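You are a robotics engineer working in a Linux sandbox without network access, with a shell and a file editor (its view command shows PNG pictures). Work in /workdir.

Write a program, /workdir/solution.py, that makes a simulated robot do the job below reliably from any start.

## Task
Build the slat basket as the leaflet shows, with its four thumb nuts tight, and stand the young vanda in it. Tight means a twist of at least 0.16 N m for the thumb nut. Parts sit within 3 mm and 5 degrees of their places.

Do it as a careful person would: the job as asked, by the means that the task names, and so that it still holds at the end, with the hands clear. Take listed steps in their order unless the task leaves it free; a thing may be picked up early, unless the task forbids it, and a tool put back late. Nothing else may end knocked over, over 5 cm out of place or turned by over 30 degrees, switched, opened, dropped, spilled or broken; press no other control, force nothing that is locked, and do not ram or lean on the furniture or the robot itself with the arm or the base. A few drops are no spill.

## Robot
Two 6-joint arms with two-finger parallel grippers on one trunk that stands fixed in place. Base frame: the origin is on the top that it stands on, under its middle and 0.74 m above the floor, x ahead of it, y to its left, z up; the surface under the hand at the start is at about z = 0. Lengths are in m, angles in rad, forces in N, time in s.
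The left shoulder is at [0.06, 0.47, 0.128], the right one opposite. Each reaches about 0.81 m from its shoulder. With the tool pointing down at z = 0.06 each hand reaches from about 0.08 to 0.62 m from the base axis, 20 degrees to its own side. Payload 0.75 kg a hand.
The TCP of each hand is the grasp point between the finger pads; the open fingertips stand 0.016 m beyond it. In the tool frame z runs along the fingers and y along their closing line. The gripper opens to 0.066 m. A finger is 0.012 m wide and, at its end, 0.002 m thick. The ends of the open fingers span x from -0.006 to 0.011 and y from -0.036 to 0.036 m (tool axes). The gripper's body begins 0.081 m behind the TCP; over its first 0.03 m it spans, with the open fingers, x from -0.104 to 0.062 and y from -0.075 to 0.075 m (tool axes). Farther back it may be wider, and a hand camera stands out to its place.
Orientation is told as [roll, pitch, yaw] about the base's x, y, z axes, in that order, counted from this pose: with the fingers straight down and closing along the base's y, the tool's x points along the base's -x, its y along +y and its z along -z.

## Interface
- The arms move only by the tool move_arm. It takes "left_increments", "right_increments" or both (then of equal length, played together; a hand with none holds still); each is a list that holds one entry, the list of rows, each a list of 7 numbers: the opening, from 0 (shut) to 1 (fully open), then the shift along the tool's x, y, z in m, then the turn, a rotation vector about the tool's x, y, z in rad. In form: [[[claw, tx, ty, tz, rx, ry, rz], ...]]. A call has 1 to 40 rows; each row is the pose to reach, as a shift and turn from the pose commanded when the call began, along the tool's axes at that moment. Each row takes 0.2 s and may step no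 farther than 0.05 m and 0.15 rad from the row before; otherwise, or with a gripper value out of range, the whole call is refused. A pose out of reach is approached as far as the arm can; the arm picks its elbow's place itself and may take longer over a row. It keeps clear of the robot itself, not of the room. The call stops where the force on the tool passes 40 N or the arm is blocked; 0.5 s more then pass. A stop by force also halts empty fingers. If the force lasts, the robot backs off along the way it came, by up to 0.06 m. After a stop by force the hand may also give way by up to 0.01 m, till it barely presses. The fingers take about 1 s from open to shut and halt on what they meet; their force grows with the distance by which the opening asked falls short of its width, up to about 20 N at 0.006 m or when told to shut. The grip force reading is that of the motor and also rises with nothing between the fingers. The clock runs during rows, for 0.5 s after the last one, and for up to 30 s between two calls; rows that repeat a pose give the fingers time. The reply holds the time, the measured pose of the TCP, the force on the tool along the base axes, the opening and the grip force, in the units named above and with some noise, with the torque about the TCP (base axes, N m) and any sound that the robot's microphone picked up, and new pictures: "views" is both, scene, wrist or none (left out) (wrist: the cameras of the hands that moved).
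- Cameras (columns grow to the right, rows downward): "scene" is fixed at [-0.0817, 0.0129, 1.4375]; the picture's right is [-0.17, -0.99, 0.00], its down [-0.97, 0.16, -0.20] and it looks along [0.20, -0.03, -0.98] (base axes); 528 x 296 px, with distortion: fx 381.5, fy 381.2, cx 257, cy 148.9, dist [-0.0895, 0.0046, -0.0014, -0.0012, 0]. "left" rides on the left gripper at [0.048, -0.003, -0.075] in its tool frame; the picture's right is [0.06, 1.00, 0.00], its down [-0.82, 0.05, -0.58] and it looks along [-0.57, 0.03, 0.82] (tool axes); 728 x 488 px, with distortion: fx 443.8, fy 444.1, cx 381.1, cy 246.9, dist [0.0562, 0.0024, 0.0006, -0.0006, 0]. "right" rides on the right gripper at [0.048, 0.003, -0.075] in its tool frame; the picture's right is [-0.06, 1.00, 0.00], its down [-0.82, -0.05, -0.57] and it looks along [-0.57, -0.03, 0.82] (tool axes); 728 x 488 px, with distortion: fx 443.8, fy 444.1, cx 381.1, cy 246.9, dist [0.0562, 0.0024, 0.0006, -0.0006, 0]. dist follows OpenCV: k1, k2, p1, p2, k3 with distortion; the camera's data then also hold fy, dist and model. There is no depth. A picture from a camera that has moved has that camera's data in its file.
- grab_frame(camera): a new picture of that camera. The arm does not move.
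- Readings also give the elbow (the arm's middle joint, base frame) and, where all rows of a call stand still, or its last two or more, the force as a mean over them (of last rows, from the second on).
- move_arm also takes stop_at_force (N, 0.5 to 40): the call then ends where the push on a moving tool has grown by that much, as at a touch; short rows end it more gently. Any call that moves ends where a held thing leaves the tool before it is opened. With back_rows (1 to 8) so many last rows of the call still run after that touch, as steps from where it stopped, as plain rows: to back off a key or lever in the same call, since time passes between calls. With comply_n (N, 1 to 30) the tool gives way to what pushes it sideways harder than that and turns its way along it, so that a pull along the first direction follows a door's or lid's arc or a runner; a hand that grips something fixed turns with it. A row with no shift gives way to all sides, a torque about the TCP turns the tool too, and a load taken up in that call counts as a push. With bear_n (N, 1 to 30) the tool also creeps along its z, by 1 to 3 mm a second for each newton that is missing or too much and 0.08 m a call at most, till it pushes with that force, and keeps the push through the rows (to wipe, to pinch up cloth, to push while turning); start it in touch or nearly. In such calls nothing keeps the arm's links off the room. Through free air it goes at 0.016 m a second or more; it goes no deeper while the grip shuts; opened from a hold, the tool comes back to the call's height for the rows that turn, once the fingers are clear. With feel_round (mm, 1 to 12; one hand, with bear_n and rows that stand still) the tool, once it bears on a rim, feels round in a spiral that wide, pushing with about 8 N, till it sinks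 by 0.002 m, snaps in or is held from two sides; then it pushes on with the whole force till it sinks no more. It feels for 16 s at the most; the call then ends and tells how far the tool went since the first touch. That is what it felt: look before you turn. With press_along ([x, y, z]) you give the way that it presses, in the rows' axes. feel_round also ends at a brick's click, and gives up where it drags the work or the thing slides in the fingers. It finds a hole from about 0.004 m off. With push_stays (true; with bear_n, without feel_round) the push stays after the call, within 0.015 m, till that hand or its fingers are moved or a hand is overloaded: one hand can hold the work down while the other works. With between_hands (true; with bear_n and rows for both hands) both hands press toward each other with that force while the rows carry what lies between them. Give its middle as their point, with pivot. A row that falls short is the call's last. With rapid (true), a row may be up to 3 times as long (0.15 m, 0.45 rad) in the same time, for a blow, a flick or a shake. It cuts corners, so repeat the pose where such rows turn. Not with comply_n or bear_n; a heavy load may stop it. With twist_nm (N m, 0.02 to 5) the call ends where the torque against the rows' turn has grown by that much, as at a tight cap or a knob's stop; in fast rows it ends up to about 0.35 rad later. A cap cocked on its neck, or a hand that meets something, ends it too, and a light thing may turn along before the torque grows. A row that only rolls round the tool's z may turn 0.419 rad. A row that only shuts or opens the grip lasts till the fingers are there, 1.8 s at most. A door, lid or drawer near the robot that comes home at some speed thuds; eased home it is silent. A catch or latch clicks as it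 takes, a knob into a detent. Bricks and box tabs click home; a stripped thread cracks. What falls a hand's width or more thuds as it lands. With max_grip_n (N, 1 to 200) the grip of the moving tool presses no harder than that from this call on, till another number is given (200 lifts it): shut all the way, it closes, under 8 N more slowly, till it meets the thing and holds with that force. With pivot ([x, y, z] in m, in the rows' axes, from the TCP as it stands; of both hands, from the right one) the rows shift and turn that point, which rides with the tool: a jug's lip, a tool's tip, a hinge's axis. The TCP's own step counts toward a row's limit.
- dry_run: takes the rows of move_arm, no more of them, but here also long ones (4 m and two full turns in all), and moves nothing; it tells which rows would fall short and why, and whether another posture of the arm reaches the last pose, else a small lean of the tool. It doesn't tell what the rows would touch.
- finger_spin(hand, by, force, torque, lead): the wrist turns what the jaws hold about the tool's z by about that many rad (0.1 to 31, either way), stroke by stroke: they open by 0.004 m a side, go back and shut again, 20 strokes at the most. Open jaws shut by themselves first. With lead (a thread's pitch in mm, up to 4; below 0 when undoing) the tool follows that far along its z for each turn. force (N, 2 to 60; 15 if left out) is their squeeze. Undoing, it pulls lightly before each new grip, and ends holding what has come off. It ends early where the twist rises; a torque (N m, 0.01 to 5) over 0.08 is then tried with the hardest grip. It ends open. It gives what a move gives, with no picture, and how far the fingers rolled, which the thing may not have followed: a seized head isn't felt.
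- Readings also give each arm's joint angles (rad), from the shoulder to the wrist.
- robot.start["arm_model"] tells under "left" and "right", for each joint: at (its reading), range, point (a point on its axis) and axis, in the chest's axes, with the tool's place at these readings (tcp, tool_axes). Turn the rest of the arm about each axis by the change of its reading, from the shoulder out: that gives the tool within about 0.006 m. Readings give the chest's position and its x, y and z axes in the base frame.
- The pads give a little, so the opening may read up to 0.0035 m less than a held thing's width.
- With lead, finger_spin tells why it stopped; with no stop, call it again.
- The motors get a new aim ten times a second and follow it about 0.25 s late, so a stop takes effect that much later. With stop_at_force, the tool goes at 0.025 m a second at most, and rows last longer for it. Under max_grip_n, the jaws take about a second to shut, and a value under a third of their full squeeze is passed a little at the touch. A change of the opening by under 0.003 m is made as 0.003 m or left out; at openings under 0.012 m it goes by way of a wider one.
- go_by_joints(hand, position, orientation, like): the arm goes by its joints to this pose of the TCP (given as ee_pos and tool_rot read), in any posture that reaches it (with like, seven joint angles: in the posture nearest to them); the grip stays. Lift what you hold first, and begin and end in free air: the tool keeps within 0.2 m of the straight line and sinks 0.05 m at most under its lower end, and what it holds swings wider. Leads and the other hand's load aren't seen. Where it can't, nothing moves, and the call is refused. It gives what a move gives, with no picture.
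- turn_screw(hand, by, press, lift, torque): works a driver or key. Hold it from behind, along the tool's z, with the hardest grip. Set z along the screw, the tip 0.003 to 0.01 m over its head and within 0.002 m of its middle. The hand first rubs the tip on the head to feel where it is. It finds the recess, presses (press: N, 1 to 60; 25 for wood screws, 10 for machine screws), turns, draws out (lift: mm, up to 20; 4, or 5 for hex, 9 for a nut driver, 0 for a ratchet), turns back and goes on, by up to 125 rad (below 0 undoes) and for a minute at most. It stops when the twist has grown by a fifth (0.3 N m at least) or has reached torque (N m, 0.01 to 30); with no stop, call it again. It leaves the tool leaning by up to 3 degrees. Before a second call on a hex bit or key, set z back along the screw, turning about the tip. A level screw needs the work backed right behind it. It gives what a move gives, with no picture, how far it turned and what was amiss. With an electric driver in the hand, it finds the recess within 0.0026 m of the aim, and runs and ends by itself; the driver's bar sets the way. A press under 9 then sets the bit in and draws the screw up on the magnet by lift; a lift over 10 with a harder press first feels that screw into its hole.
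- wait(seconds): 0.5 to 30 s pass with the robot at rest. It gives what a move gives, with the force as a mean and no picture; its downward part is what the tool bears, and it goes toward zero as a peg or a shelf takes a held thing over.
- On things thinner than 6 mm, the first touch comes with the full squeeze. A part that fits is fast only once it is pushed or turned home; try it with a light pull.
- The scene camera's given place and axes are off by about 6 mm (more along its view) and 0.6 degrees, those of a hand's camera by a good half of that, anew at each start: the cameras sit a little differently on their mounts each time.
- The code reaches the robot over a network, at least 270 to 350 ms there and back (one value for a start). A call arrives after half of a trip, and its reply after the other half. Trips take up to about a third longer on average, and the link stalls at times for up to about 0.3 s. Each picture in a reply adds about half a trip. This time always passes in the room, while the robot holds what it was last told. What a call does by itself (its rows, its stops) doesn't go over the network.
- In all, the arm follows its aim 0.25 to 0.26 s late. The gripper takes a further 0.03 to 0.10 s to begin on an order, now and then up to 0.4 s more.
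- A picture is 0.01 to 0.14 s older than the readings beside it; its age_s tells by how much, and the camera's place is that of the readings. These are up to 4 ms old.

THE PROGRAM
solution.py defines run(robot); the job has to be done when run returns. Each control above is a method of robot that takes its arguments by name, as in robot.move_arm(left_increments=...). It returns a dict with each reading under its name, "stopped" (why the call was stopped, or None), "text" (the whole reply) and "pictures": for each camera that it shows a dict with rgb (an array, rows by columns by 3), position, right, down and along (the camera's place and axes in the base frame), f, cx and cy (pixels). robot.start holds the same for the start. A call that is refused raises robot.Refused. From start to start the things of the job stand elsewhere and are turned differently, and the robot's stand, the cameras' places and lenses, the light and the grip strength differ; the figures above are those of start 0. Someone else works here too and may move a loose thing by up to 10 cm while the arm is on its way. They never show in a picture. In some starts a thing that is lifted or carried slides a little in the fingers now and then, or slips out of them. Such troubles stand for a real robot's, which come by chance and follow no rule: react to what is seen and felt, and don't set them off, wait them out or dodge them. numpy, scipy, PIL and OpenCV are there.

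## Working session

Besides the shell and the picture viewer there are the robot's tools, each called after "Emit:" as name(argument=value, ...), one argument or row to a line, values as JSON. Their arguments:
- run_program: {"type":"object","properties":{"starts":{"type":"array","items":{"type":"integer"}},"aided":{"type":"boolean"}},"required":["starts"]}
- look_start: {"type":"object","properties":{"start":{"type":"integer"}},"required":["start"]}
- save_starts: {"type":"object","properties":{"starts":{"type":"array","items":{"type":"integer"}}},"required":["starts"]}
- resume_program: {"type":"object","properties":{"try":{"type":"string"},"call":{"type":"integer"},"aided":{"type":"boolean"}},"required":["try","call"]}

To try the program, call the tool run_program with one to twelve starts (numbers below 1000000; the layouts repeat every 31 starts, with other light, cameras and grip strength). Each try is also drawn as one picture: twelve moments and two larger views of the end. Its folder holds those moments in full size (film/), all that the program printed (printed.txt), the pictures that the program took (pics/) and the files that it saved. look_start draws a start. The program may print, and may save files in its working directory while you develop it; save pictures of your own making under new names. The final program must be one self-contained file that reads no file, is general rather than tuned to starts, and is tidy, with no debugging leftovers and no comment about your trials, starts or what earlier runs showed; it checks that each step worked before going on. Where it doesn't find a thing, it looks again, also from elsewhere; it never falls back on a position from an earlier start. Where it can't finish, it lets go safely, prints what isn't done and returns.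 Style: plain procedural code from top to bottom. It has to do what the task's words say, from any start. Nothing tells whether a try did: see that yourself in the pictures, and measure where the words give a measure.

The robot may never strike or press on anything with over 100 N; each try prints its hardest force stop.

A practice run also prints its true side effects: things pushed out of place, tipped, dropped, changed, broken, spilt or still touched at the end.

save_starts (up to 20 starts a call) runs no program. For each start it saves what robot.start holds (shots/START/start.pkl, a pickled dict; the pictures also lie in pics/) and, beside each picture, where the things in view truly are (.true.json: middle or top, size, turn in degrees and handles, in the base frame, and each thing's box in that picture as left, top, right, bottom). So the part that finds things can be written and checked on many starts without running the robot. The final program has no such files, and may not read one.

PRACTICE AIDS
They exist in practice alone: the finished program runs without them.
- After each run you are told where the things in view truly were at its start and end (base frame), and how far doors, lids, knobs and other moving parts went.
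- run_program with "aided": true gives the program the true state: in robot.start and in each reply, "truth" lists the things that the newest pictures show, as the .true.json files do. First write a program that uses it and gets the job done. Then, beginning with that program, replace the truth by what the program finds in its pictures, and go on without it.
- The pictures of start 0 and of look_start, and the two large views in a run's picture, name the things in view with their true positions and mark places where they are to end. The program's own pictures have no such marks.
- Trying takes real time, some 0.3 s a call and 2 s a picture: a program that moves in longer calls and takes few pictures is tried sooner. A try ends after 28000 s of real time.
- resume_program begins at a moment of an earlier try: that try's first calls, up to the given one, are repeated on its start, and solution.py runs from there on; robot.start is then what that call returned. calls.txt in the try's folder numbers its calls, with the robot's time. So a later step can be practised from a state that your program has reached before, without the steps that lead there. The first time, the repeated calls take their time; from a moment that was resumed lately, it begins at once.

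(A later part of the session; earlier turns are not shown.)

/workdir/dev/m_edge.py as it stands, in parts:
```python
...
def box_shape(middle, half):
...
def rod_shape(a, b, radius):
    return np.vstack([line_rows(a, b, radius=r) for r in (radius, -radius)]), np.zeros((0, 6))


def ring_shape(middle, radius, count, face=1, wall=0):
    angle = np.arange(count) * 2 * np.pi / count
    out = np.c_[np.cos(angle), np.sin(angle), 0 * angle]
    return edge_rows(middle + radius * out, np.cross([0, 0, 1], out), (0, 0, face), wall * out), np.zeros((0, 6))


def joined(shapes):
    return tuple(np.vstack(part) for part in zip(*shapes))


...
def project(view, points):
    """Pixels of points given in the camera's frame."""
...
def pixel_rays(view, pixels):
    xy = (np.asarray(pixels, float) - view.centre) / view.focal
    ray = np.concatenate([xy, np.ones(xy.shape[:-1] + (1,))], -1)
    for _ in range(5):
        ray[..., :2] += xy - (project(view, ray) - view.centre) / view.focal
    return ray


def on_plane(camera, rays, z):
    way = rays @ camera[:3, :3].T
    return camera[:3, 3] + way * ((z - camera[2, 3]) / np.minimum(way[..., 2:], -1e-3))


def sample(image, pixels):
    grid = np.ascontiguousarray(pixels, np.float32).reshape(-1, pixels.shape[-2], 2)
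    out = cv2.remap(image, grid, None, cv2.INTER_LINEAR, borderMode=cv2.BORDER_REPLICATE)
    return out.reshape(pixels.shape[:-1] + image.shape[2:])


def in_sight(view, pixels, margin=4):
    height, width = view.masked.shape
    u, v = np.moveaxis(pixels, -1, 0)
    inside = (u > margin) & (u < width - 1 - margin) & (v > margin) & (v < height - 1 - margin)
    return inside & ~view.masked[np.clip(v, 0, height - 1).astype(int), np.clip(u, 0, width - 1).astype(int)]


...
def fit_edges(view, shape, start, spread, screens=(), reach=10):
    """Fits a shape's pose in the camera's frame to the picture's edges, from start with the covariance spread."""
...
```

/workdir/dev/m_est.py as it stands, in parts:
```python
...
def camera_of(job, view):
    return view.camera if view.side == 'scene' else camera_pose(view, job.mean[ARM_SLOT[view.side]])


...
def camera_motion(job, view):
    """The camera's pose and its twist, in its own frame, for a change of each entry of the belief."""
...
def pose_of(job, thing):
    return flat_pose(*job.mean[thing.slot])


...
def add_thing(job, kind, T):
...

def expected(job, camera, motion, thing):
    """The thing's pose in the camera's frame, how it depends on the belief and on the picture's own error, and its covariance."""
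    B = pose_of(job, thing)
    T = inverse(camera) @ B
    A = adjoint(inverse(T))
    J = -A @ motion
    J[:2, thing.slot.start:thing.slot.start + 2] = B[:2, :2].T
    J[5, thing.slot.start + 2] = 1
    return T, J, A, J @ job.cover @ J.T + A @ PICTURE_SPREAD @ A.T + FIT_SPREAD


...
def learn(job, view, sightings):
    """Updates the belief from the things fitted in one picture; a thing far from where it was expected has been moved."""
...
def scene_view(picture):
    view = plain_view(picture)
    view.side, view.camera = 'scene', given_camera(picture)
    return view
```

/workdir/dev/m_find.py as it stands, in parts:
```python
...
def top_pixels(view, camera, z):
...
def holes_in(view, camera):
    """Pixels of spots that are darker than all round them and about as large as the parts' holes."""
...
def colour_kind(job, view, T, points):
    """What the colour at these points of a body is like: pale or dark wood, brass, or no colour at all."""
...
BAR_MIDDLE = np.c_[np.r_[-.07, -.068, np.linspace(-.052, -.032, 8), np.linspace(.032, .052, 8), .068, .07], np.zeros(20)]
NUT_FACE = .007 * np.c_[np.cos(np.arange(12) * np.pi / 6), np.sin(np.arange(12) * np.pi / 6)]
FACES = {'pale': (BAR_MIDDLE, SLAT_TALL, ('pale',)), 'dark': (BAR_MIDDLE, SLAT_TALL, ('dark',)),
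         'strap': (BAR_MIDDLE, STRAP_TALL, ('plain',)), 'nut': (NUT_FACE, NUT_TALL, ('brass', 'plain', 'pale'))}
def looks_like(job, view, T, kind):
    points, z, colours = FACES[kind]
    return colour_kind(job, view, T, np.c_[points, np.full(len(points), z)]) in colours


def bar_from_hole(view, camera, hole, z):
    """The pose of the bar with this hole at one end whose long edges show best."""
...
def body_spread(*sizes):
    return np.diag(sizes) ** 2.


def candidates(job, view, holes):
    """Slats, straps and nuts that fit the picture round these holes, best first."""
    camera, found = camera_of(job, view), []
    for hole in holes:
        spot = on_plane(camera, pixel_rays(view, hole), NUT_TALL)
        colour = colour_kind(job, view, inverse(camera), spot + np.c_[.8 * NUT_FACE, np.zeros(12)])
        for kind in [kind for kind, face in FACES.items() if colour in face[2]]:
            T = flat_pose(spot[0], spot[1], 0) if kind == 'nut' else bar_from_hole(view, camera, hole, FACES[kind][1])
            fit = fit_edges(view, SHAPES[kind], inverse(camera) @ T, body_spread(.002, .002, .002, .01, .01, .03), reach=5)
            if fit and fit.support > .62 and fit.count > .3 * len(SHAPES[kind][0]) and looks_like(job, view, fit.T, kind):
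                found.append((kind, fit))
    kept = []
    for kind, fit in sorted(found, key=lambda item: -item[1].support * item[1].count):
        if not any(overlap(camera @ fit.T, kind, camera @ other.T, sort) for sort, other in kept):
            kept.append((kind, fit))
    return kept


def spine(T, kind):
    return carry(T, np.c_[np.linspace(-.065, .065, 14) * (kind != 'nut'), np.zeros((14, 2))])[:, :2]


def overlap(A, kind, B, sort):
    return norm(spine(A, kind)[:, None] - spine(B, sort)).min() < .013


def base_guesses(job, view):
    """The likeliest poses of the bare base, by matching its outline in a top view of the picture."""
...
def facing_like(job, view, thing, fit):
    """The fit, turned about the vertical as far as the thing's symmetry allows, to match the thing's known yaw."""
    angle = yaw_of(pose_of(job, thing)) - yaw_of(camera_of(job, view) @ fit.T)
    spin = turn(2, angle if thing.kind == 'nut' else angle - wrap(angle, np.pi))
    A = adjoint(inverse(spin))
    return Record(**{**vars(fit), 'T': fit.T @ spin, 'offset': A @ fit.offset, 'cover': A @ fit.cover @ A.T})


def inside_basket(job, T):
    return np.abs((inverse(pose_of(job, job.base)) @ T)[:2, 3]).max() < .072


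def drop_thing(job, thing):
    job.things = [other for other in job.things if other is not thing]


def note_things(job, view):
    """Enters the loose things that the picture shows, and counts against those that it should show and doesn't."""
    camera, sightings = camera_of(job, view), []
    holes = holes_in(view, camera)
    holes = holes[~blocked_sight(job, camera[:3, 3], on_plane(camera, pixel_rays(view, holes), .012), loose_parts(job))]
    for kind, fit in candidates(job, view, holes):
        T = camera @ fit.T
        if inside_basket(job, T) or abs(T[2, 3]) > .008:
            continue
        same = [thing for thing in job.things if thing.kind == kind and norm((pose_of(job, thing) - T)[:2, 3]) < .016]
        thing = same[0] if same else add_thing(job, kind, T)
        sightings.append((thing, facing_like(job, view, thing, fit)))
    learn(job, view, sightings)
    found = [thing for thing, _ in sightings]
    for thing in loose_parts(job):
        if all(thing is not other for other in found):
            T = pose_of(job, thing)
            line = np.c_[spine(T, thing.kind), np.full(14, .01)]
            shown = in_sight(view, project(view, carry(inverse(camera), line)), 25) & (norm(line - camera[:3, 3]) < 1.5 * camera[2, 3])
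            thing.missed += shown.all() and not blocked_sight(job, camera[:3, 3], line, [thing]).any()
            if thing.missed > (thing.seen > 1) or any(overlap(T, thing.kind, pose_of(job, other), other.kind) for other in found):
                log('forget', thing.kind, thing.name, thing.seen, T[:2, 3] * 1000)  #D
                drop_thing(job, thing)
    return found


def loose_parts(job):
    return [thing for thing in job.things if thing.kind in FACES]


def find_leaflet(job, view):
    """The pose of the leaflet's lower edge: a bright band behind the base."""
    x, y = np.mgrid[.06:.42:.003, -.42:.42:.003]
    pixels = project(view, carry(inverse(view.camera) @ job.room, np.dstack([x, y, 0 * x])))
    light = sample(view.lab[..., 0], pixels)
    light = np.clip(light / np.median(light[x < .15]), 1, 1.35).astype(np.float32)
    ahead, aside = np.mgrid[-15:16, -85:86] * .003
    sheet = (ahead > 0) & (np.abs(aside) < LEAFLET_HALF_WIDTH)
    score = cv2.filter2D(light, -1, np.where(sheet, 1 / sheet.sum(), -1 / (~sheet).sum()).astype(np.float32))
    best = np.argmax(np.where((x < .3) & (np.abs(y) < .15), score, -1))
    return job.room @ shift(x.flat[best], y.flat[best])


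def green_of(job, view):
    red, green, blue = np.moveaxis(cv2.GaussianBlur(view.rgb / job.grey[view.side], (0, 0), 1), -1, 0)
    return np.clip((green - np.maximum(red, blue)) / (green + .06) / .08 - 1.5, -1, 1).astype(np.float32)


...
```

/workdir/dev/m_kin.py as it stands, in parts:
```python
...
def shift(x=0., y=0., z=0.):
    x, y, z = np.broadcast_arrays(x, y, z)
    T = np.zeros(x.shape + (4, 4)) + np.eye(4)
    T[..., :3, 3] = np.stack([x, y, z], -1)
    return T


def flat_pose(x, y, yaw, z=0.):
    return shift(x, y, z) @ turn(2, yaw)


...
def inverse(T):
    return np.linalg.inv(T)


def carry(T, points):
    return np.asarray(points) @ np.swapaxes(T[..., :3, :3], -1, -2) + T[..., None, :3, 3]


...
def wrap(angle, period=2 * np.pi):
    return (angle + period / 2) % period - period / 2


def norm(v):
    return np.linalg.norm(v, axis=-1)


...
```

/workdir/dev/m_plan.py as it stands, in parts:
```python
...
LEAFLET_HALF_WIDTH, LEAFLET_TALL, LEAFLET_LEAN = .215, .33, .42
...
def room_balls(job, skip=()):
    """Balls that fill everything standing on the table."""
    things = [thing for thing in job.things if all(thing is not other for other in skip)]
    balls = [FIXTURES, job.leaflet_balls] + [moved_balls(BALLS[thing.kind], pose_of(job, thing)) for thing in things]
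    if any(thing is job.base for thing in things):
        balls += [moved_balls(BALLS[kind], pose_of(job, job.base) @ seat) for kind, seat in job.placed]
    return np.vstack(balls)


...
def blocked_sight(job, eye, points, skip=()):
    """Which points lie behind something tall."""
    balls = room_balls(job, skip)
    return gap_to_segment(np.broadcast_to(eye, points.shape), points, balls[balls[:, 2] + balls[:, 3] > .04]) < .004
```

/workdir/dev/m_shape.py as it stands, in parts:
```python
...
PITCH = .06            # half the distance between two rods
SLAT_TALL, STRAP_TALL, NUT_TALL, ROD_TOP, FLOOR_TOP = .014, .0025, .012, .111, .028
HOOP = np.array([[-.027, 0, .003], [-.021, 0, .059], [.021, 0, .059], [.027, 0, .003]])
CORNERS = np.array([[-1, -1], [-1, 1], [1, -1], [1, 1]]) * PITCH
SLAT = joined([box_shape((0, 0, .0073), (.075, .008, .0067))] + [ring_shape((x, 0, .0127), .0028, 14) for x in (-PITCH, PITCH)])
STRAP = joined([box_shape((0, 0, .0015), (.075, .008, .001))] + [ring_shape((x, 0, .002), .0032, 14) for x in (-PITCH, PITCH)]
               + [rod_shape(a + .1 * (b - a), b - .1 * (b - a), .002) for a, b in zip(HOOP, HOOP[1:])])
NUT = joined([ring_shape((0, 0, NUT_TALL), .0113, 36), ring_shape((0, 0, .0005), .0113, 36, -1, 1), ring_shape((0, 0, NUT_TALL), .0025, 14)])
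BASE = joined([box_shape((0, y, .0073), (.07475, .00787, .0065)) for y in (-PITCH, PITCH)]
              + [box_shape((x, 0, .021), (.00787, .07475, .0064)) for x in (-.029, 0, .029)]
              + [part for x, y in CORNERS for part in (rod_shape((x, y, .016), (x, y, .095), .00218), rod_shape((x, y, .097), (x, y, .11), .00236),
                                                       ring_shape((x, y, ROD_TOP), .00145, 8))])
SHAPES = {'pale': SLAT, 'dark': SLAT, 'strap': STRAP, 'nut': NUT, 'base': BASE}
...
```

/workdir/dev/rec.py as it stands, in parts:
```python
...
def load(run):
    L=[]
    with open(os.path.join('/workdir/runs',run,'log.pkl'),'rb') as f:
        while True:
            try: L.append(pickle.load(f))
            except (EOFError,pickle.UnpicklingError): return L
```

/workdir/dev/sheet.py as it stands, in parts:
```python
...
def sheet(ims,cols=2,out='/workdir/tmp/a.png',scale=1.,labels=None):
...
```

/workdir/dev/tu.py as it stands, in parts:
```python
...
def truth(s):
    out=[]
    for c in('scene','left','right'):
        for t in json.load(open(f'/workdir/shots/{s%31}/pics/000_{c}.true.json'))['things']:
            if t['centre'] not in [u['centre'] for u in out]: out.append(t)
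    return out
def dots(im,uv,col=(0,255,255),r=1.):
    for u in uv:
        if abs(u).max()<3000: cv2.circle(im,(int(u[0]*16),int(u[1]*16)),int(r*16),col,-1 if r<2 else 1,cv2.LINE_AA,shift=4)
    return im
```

View /workdir/tmp/a.png

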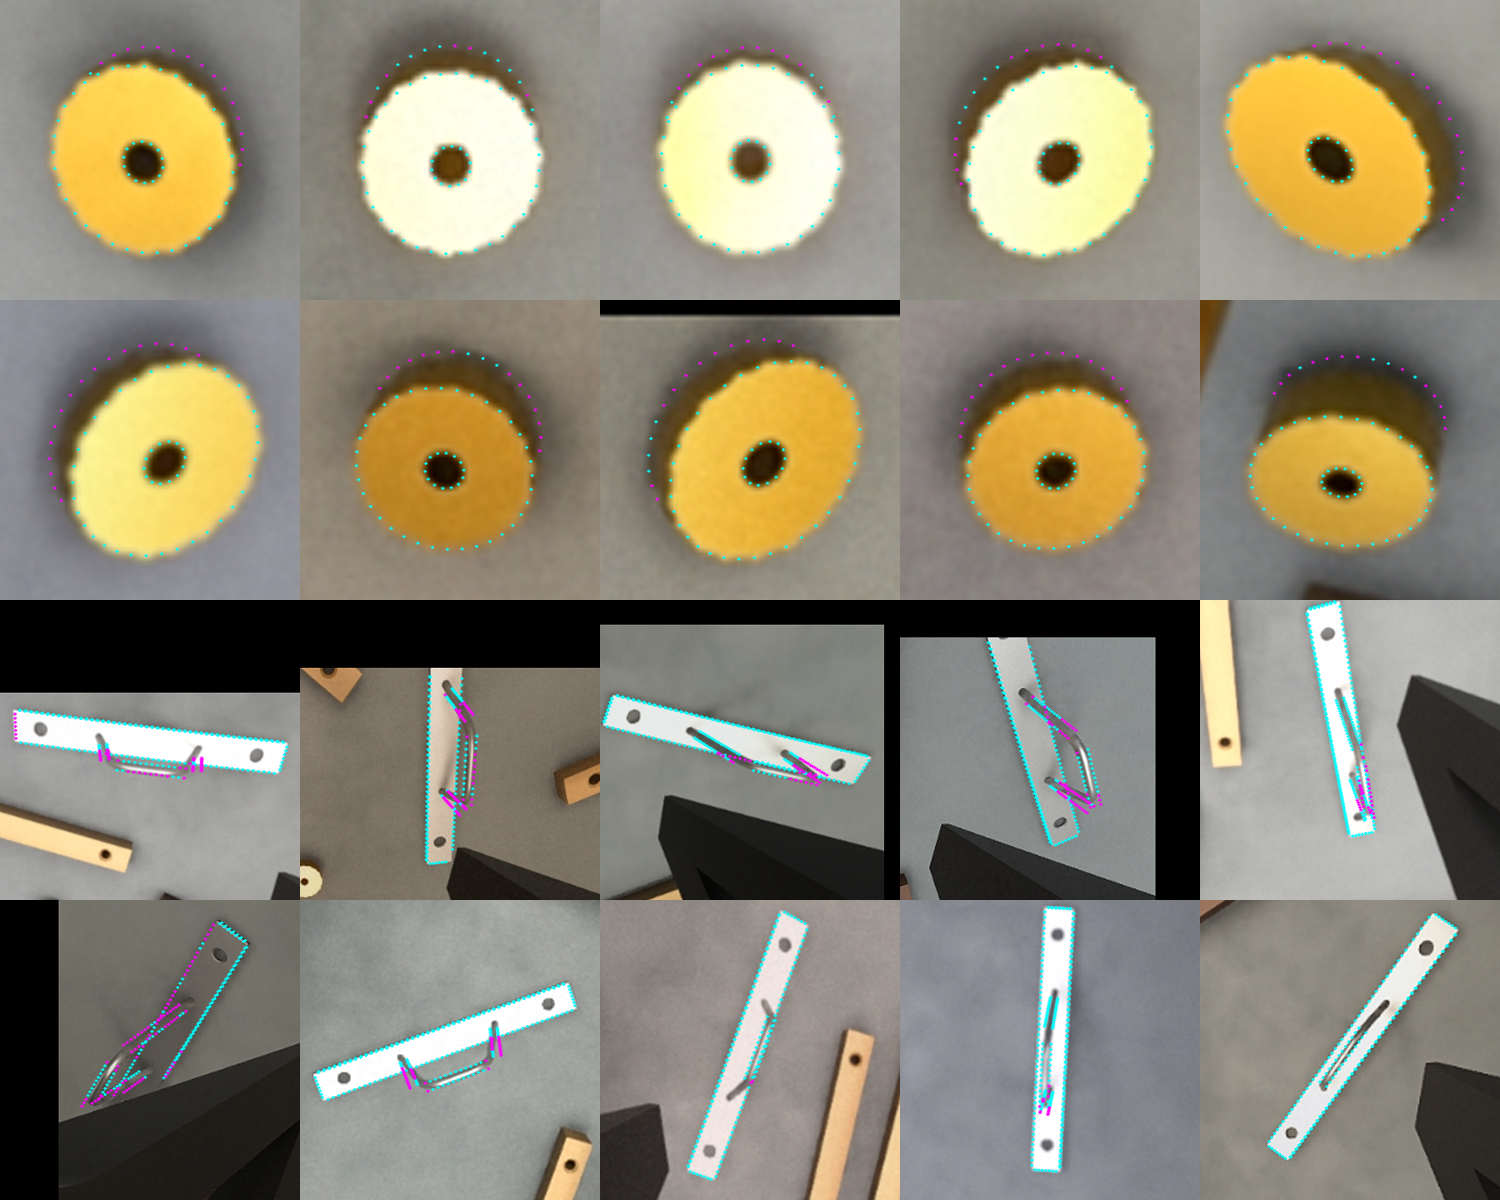

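```bash
cd /workdir; cat > tmp/t6.py <<'E'
import sys; sys.path.insert(0,'dev')
from m_find import *; from tu import *
D=pickle.load(open('tmp/ns.pkl','rb')); ims=[]
PL=joined([box_shape((0,0,.0015),(.075,.008,.001))])
def sc(d):
    e=inverse(d[4])[:3,3]-[0,0,.03]; return abs(e[1])/norm(e)**2
for _,d,s,v,T in sorted([d for d in D if d[0]=='strap'],key=lambda d:-sc(d))[:9]:
    f=fit_edges(v,PL,T,body_spread(.002,.002,.001,.003,.003,.02),reach=6)
    z,x=np.mgrid[.07:-.005:-.0002,-.045:.045:.0002]
    im=cv2.remap(v.rgb,project(v,carry(f.T,np.dstack([x,0*x,z]))).astype(np.float32),None,cv2.INTER_CUBIC)
    for X in range(-40,41,10):
        for Z in range(0,70,10): dots(im,np.array([[(X+45)*5,(70-Z)*5]]),(255,0,0),1.2)
    ims.append(im)
sheet(ims,3,'tmp/a.png',scale=1)
E
python3 tmp/t6.py
```

```text
(no output)
```

View /workdir/tmp/a.png

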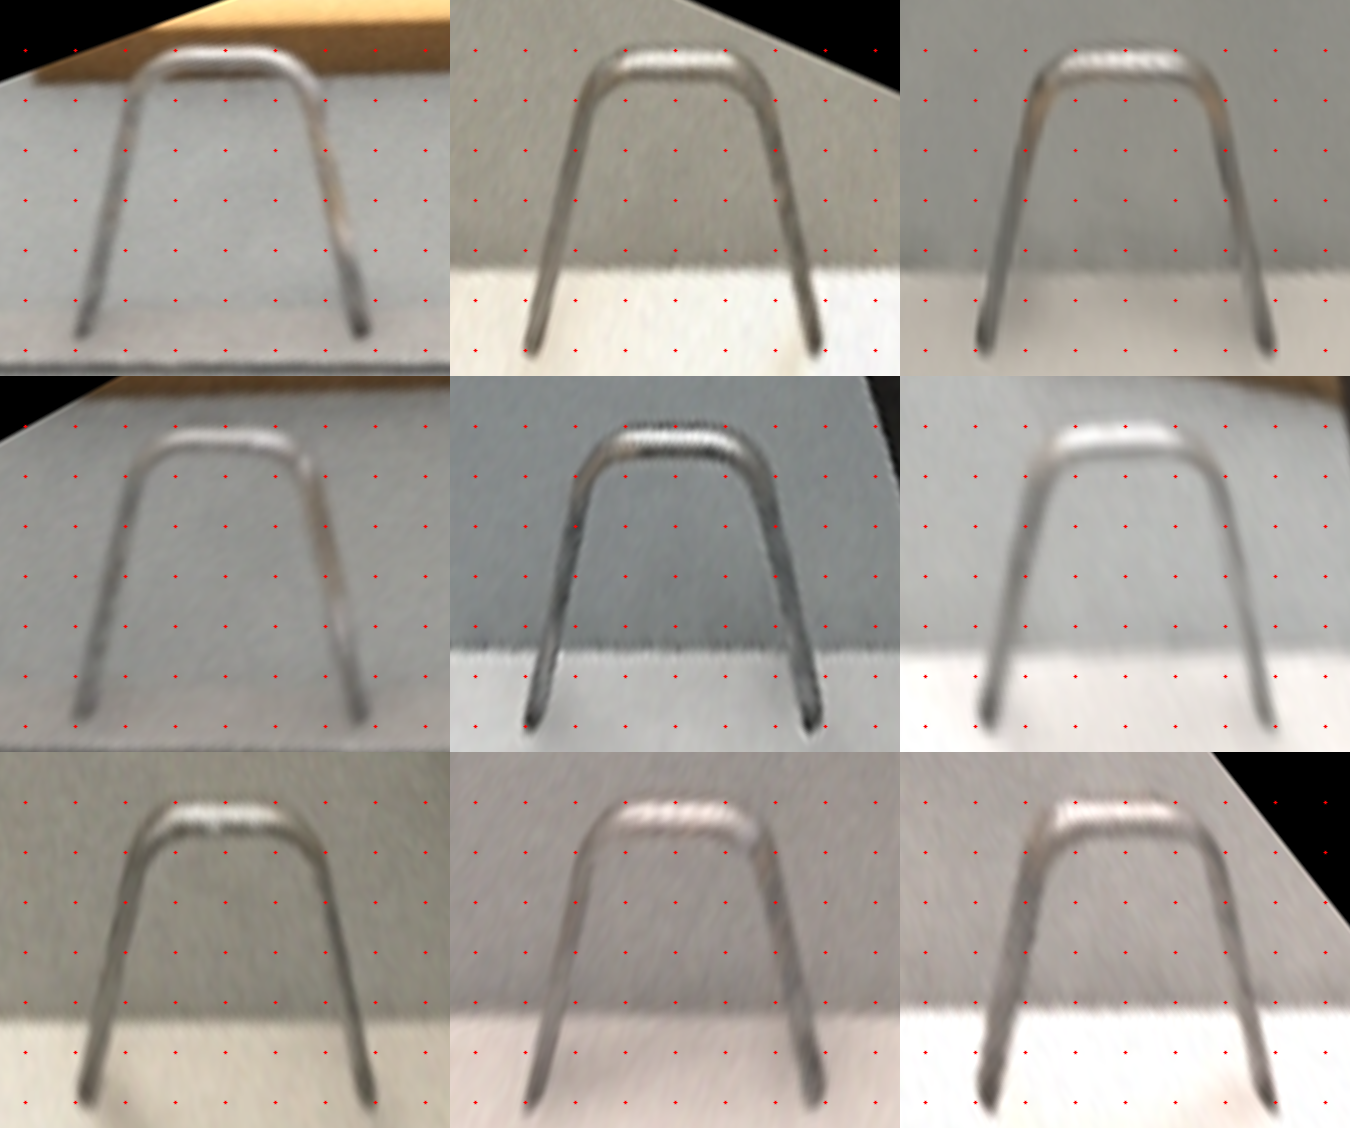

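```bash
cd /workdir; python3 - <<'E'
s=open('dev/m_shape.py').read()
s=s.replace("HOOP = np.array([[-.027, 0, .003], [-.021, 0, .059], [.021, 0, .059], [.027, 0, .003]])",
"HOOP = np.array([[-28, 0, 2.5], [-18.2, 0, 50], [-11.5, 0, 57.5], [11.5, 0, 57.5], [18.2, 0, 50], [28, 0, 2.5]]) / 1000")
s=s.replace("[ring_shape((x, 0, .002), .0032, 14) for x in (-PITCH, PITCH)]","[ring_shape((x, 0, .0024), .0032, 16) for x in (-PITCH, PITCH)]")
s=s.replace("[rod_shape(a + .1 * (b - a), b - .1 * (b - a), .002) for a, b in zip(HOOP, HOOP[1:])]","[rod_shape(HOOP[k], HOOP[k + 1], .0018) for k in (0, 2, 4)]")
s=s.replace("NUT = joined([ring_shape((0, 0, NUT_TALL), .0113, 36), ring_shape((0, 0, .0005), .0113, 36, -1, 1), ring_shape((0, 0, NUT_TALL), .0025, 14)])",
"NUT = joined([ring_shape((0, 0, NUT_TALL), .0113, 48), ring_shape((0, 0, NUT_TALL), .0025, 16)])")
open('dev/m_shape.py','w').write(s)
s=open('dev/m_find.py').read()
a=s.index('def candidates'); b=s.index('def spine')
s=s[:a]+'''def convincing(job, view, fit, kind):
    share, support = {'nut': (.6, .85), 'strap': (.3, .6)}.get(kind, (.22, .68))
    return bool(fit) and fit.support > support and fit.count > share * len(SHAPES[kind][0]) and looks_like(job, view, fit.T, kind)


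def candidates(job, view, holes):
    """Slats, straps and nuts that fit the picture round these holes, best first."""
    camera, found = camera_of(job, view), []
    for hole in holes:
        spot = on_plane(camera, pixel_rays(view, hole), NUT_TALL)
        colour = colour_kind(job, view, inverse(camera), spot + np.c_[.8 * NUT_FACE, np.zeros(12)])
        for kind in [kind for kind, face in FACES.items() if colour in face[2]]:
            T = flat_pose(spot[0], spot[1], 0) if kind == 'nut' else bar_from_hole(view, camera, hole, FACES[kind][1])
            fit = fit_edges(view, SHAPES[kind], inverse(camera) @ T, body_spread(.002, .002, .002, .01, .01, .03), reach=5)
            if convincing(job, view, fit, kind) and abs((camera @ fit.T)[2, 3]) < .008:
                found.append((kind, fit))
    kept = []
    for kind, fit in sorted(found, key=lambda item: -item[1].support * item[1].count):
        if not any(overlap(camera @ fit.T, kind, camera @ other.T, sort) for sort, other in kept):
            kept.append((kind, fit))
    return kept


'''+s[b:]
a=s.index('def note_things'); b=s.index('def loose_parts')
s=s[:a]+'''def basket_screens(job, T):
    """What the basket, at T in the camera's frame, hides."""
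    return [(BASE[1], T)] + [(SHAPES[kind][1], T @ seat) for kind, seat in job.placed if kind != 'nut']


def note_things(job, view):
    """Enters the loose parts that the picture shows, and counts against those that it should show and doesn't."""
    (camera, motion), sightings, absent = camera_motion(job, view), [], []
    eye, screens = camera[:3, 3], basket_screens(job, inverse(camera) @ pose_of(job, job.base))
    for thing in loose_parts(job):
        T, _, _, spread = expected(job, camera, motion, thing)
        line = np.c_[spine(pose_of(job, thing), thing.kind), np.full(14, .01)]
        shown = in_sight(view, project(view, carry(inverse(camera), line)), 12) & (norm(line - eye) < 1.8 * eye[2])
        shown[shown] = ~blocked_sight(job, eye, line[shown], [thing])
        if shown.mean() > .4:
            fit = fit_edges(view, SHAPES[thing.kind], T, 4 * spread + body_spread(.001, .001, .0005, .005, .005, .01), screens, reach=7)
            if convincing(job, view, fit, thing.kind) and (thing.kind == 'nut' or fit.matched[np.abs(fit.points[:, 0]) > .056].sum() > 14):
                sightings.append((thing, fit))
            elif shown.all():
                absent.append(thing)
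    holes = holes_in(view, camera)
    spots = on_plane(camera, pixel_rays(view, holes), .012)
    known = np.vstack([np.full((1, 2), 9.)] + [spine(camera @ fit.T, thing.kind) for thing, fit in sightings])
    fresh = (norm(spots[:, None, :2] - known).min(1) > .014) & ~blocked_sight(job, eye, spots, loose_parts(job))
    for kind, fit in candidates(job, view, holes[fresh]):
        T = camera @ fit.T
        if not inside_basket(job, T) and not any(overlap(T, kind, camera @ other.T, thing.kind) for thing, other in sightings):
            same = [thing for thing in job.things if thing.kind == kind and norm((pose_of(job, thing) - T)[:2, 3]) < .016]
            thing = same[0] if same else add_thing(job, kind, T)
            sightings.append((thing, facing_like(job, view, thing, fit)))
    learn(job, view, sightings)
    found = [thing for thing, _ in sightings]
    for thing in loose_parts(job):
        if not among(thing, found):
            thing.missed += among(thing, absent)
            covered = any(overlap(pose_of(job, thing), thing.kind, pose_of(job, other), other.kind) for other in found if other.kind != 'nut')
            if thing.missed > (thing.seen > 1) or covered:
                log('forget', thing.kind, thing.name, thing.seen, covered, pose_of(job, thing)[:2, 3] * 1000)  #D
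                drop_thing(job, thing)
    return found


'''+s[b:]
s=s.replace('''def drop_thing(job, thing):
    job.things = [other for other in job.things if other is not thing]


''','')
a=s.index('def find_leaflet'); b=s.index('def green_of')
s=s[:a]+'''def find_leaflet(job, view):
    """The pose of the leaflet's lower edge, where the table behind the base gives way to a bright sheet."""
    x, y = np.mgrid[.1:.36:.003, -.39:.39:.003]
    light = np.log(sample(view.lab[..., 0], project(view, carry(inverse(view.camera) @ job.room, np.dstack([x, y, 0 * x])))) + 5)
    rise = np.clip(np.roll(light, -2, 0) - np.roll(light, 2, 0), 0, .15)[2:-25].astype(np.float32)
    aside = np.abs(np.arange(-85, 86)[None] * .003)
    score = cv2.filter2D(rise, -1, np.where(aside < LEAFLET_HALF_WIDTH, 1, -1).astype(np.float32))
    row, column = np.unravel_index(np.argmax(score * (np.abs(y[0]) < .13)), score.shape)
    return job.room @ shift(x[row + 2, 0], y[0, column])


'''+s[b:]
open('dev/m_find.py','w').write(s)
s=open('dev/m_est.py').read()
s=s.replace('''def expected(''','''def among(thing, things):
    return any(thing is other for other in things)


def drop_thing(job, thing):
    job.things = [other for other in job.things if other is not thing]


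def expected(''')
open('dev/m_est.py','w').write(s)
s=open('dev/m_plan.py').read()
s=s.replace("all(thing is not other for other in skip)","not among(thing, skip)").replace("any(thing is job.base for thing in things)","among(job.base, things)")
open('dev/m_plan.py','w').write(s)
E
cat > tmp/t7.py <<'E'
import sys; sys.path.insert(0,'dev')
from m_find import *; from tu import *
for s in map(int,sys.argv[1:]):
    job,V=pickle.load(open(f'tmp/cal{s}.pkl','rb')); t0=time.time(); tr=truth(s)
    tv=[t for t in tr if 'vanda' in t['name']][0]; add_thing(job,'vanda',flat_pose(*tv['centre'][:2],np.radians(tv['yaw'])))
    for W in V:
        for v in W[:6]: note_things(job,v)
    E=[]; extra=[]
    for th in loose_parts(job):
        p=job.mean[th.slot]; t=min(tr,key=lambda t:norm(p[:2]-t['centre'][:2])); d=p[:2]-t['centre'][:2]
        if norm(d)<.015 and th.kind[:4] in t['name']: E.append(np.r_[d*1000,np.degrees(wrap(p[2]-np.radians(t['yaw']),np.pi))*(th.kind!='nut'),th.seen])
        else: extra.append((th.kind,th.seen))
    E=np.array(E); print(s,[sum(t.kind==k for t in job.things) for k in FACES],'mean',E.mean(0),'sd',E.std(0),'minseen',E[:,3].min(),extra,round(time.time()-t0))
out=[]
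for s in range(31):
    st=pickle.load(open(f'shots/{s}/start.pkl','rb')); job=Record(grey={})
    v=scene_view(st['pictures']['scene']); px=top_pixels(v,v.camera,0)[200:600:8,300:1060:8]
    job.grey['scene']=np.median(sample(v.rgb,px).reshape(-1,3),0); T=base_guesses(job,v)[0]; job.room=flat_pose(*T[:2,3],0)
    out.append(((inverse(job.room)@find_leaflet(job,v))[:2,3]*1000).round().astype(int).tolist())
print(out)
E
python3 tmp/t7.py 0 2 3 4 5 7 8 9 12 13
```

```text
0 [8, 4, 2, 4] mean [-1.24  0.82 -0.14  4.6 ] sd [0.68 1.04 0.29 1.31] minseen 2.0 [('nut', 4), ('nut', 5), ('nut', 5)] 3
2 [8, 4, 2, 4] mean [-2.76 -0.84 -0.01  4.87] sd [0.69 0.7  0.32 1.36] minseen 2.0 [('nut', 5), ('nut', 4), ('nut', 5)] 4
3 [8, 4, 3, 4] mean [ 1.74 -0.75 -0.64  5.33] sd [2.5  1.4  0.27 1.3 ] minseen 3.0 [('nut', 4), ('nut', 4), ('nut', 2), ('strap', 1)] 4
forget pale 2 1 False [129.98 247.12]
forget strap 14 1 False [172.79 378.85]
forget pale 17 1 False [128.83 247.03]
4 [7, 4, 2, 4] mean [3.08 1.49 0.25 4.71] sd [1.55 1.13 0.25 1.39] minseen 2.0 [('nut', 3), ('nut', 4), ('nut', 4)] 3
forget pale 3 1 False [451.48 269.06]
5 [7, 4, 2, 4] mean [-2.04 -0.06  0.13  4.43] sd [0.5  0.91 0.27 1.76] minseen 1.0 [('nut', 6), ('nut', 5), ('nut', 4)] 3
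7 [8, 4, 2, 4] mean [3.61 4.88 0.47 4.2 ] sd [2.67 1.29 0.38 1.72] minseen 1.0 [('nut', 6), ('nut', 3), ('nut', 6)] 4
8 [8, 4, 2, 4] mean [2.   2.23 0.48 4.8 ] sd [1.87 1.06 0.31 1.05] minseen 2.0 [('nut', 5), ('nut', 4), ('nut', 4)] 3
9 [8, 4, 2, 4] mean [ 0.5  -3.52 -0.34  4.67] sd [2.29 1.35 0.32 1.45] minseen 2.0 [('nut', 4), ('nut', 4), ('nut', 5)] 3
12 [8, 4, 2, 4] mean [ 9.08 -1.69  0.4   5.2 ] sd [1.12 1.01 0.31 1.68] minseen 2.0 [('nut', 6), ('nut', 5), ('nut', 4)] 3
13 [8, 4, 2, 4] mean [ 0.93 -0.92 -0.75  4.47] sd [3.27 1.76 0.4  1.86] minseen 1.0 [('nut', 5), ('nut', 4), ('nut', 4)] 3
[[196, 39], [190, -18], [193, -9], [187, -18], [190, 3], [193, -6], [196, 9], [199, 6], [196, 54], [190, -9], [190, -105], [193, 12], [157, 129], [193, 6], [190, 24], [199, 36], [190, 33], [184, 12], [190, 126], [190, 0], [196, 75], [193, 6], [193, 3], [193, 129], [169, 21], [202, 42], [193, 42], [190, 9], [199, -9], [193, 114], [190, 6]]
```

```bash
cd /workdir; cat > tmp/t8.py <<'E'
import sys; sys.path.insert(0,'dev')
from m_find import *; from tu import *
ims=[]
for s,xy in ((4,(.13,.247)),(5,(.451,.269))):
    job,V=pickle.load(open(f'tmp/cal{s}.pkl','rb')); t=min(truth(s),key=lambda t:norm(np.subtract(t['centre'][:2],xy)))
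    for v in V[0][:6]:
        T=inverse(camera_of(job,v))@flat_pose(*xy,np.radians(t['yaw'])); f=fit_edges(v,SLAT,T,body_spread(.003,.003,.002,.01,.01,.03),reach=8)
        if f:
            px=project(v,carry(f.T,np.c_[BAR_MIDDLE,np.full(20,.014)])); c=np.median(sample(v.rgb,px),0)
            print(s,f.count,round(f.support,2),c,job.grey['left'],colour_kind(job,v,f.T,np.c_[BAR_MIDDLE,np.full(20,.014)]))
            m=px.mean(0); ims.append(cv2.getRectSubPix(v.rgb,(240,240),(float(m[0]),float(m[1]))))
sheet(ims,5,'tmp/a.png',scale=1)
E
python3 tmp/t8.py
```

```text
4 145 0.97 [241. 204. 143.] [154. 151. 141.] pale
4 183 0.9 [255. 240. 176.] [154. 151. 141.] brass
4 171 0.98 [236.  199.  140.5] [154. 151. 141.] pale
4 161 1.0 [255.  233.5 172. ] [154. 151. 141.] brass
5 173 0.99 [249.  203.  144.5] [176. 175. 171.] pale
5 54 0.83 [51.  47.5 46. ] [176. 175. 171.] brass
5 183 1.0 [255.  243.5 178. ] [176. 175. 171.] brass
```

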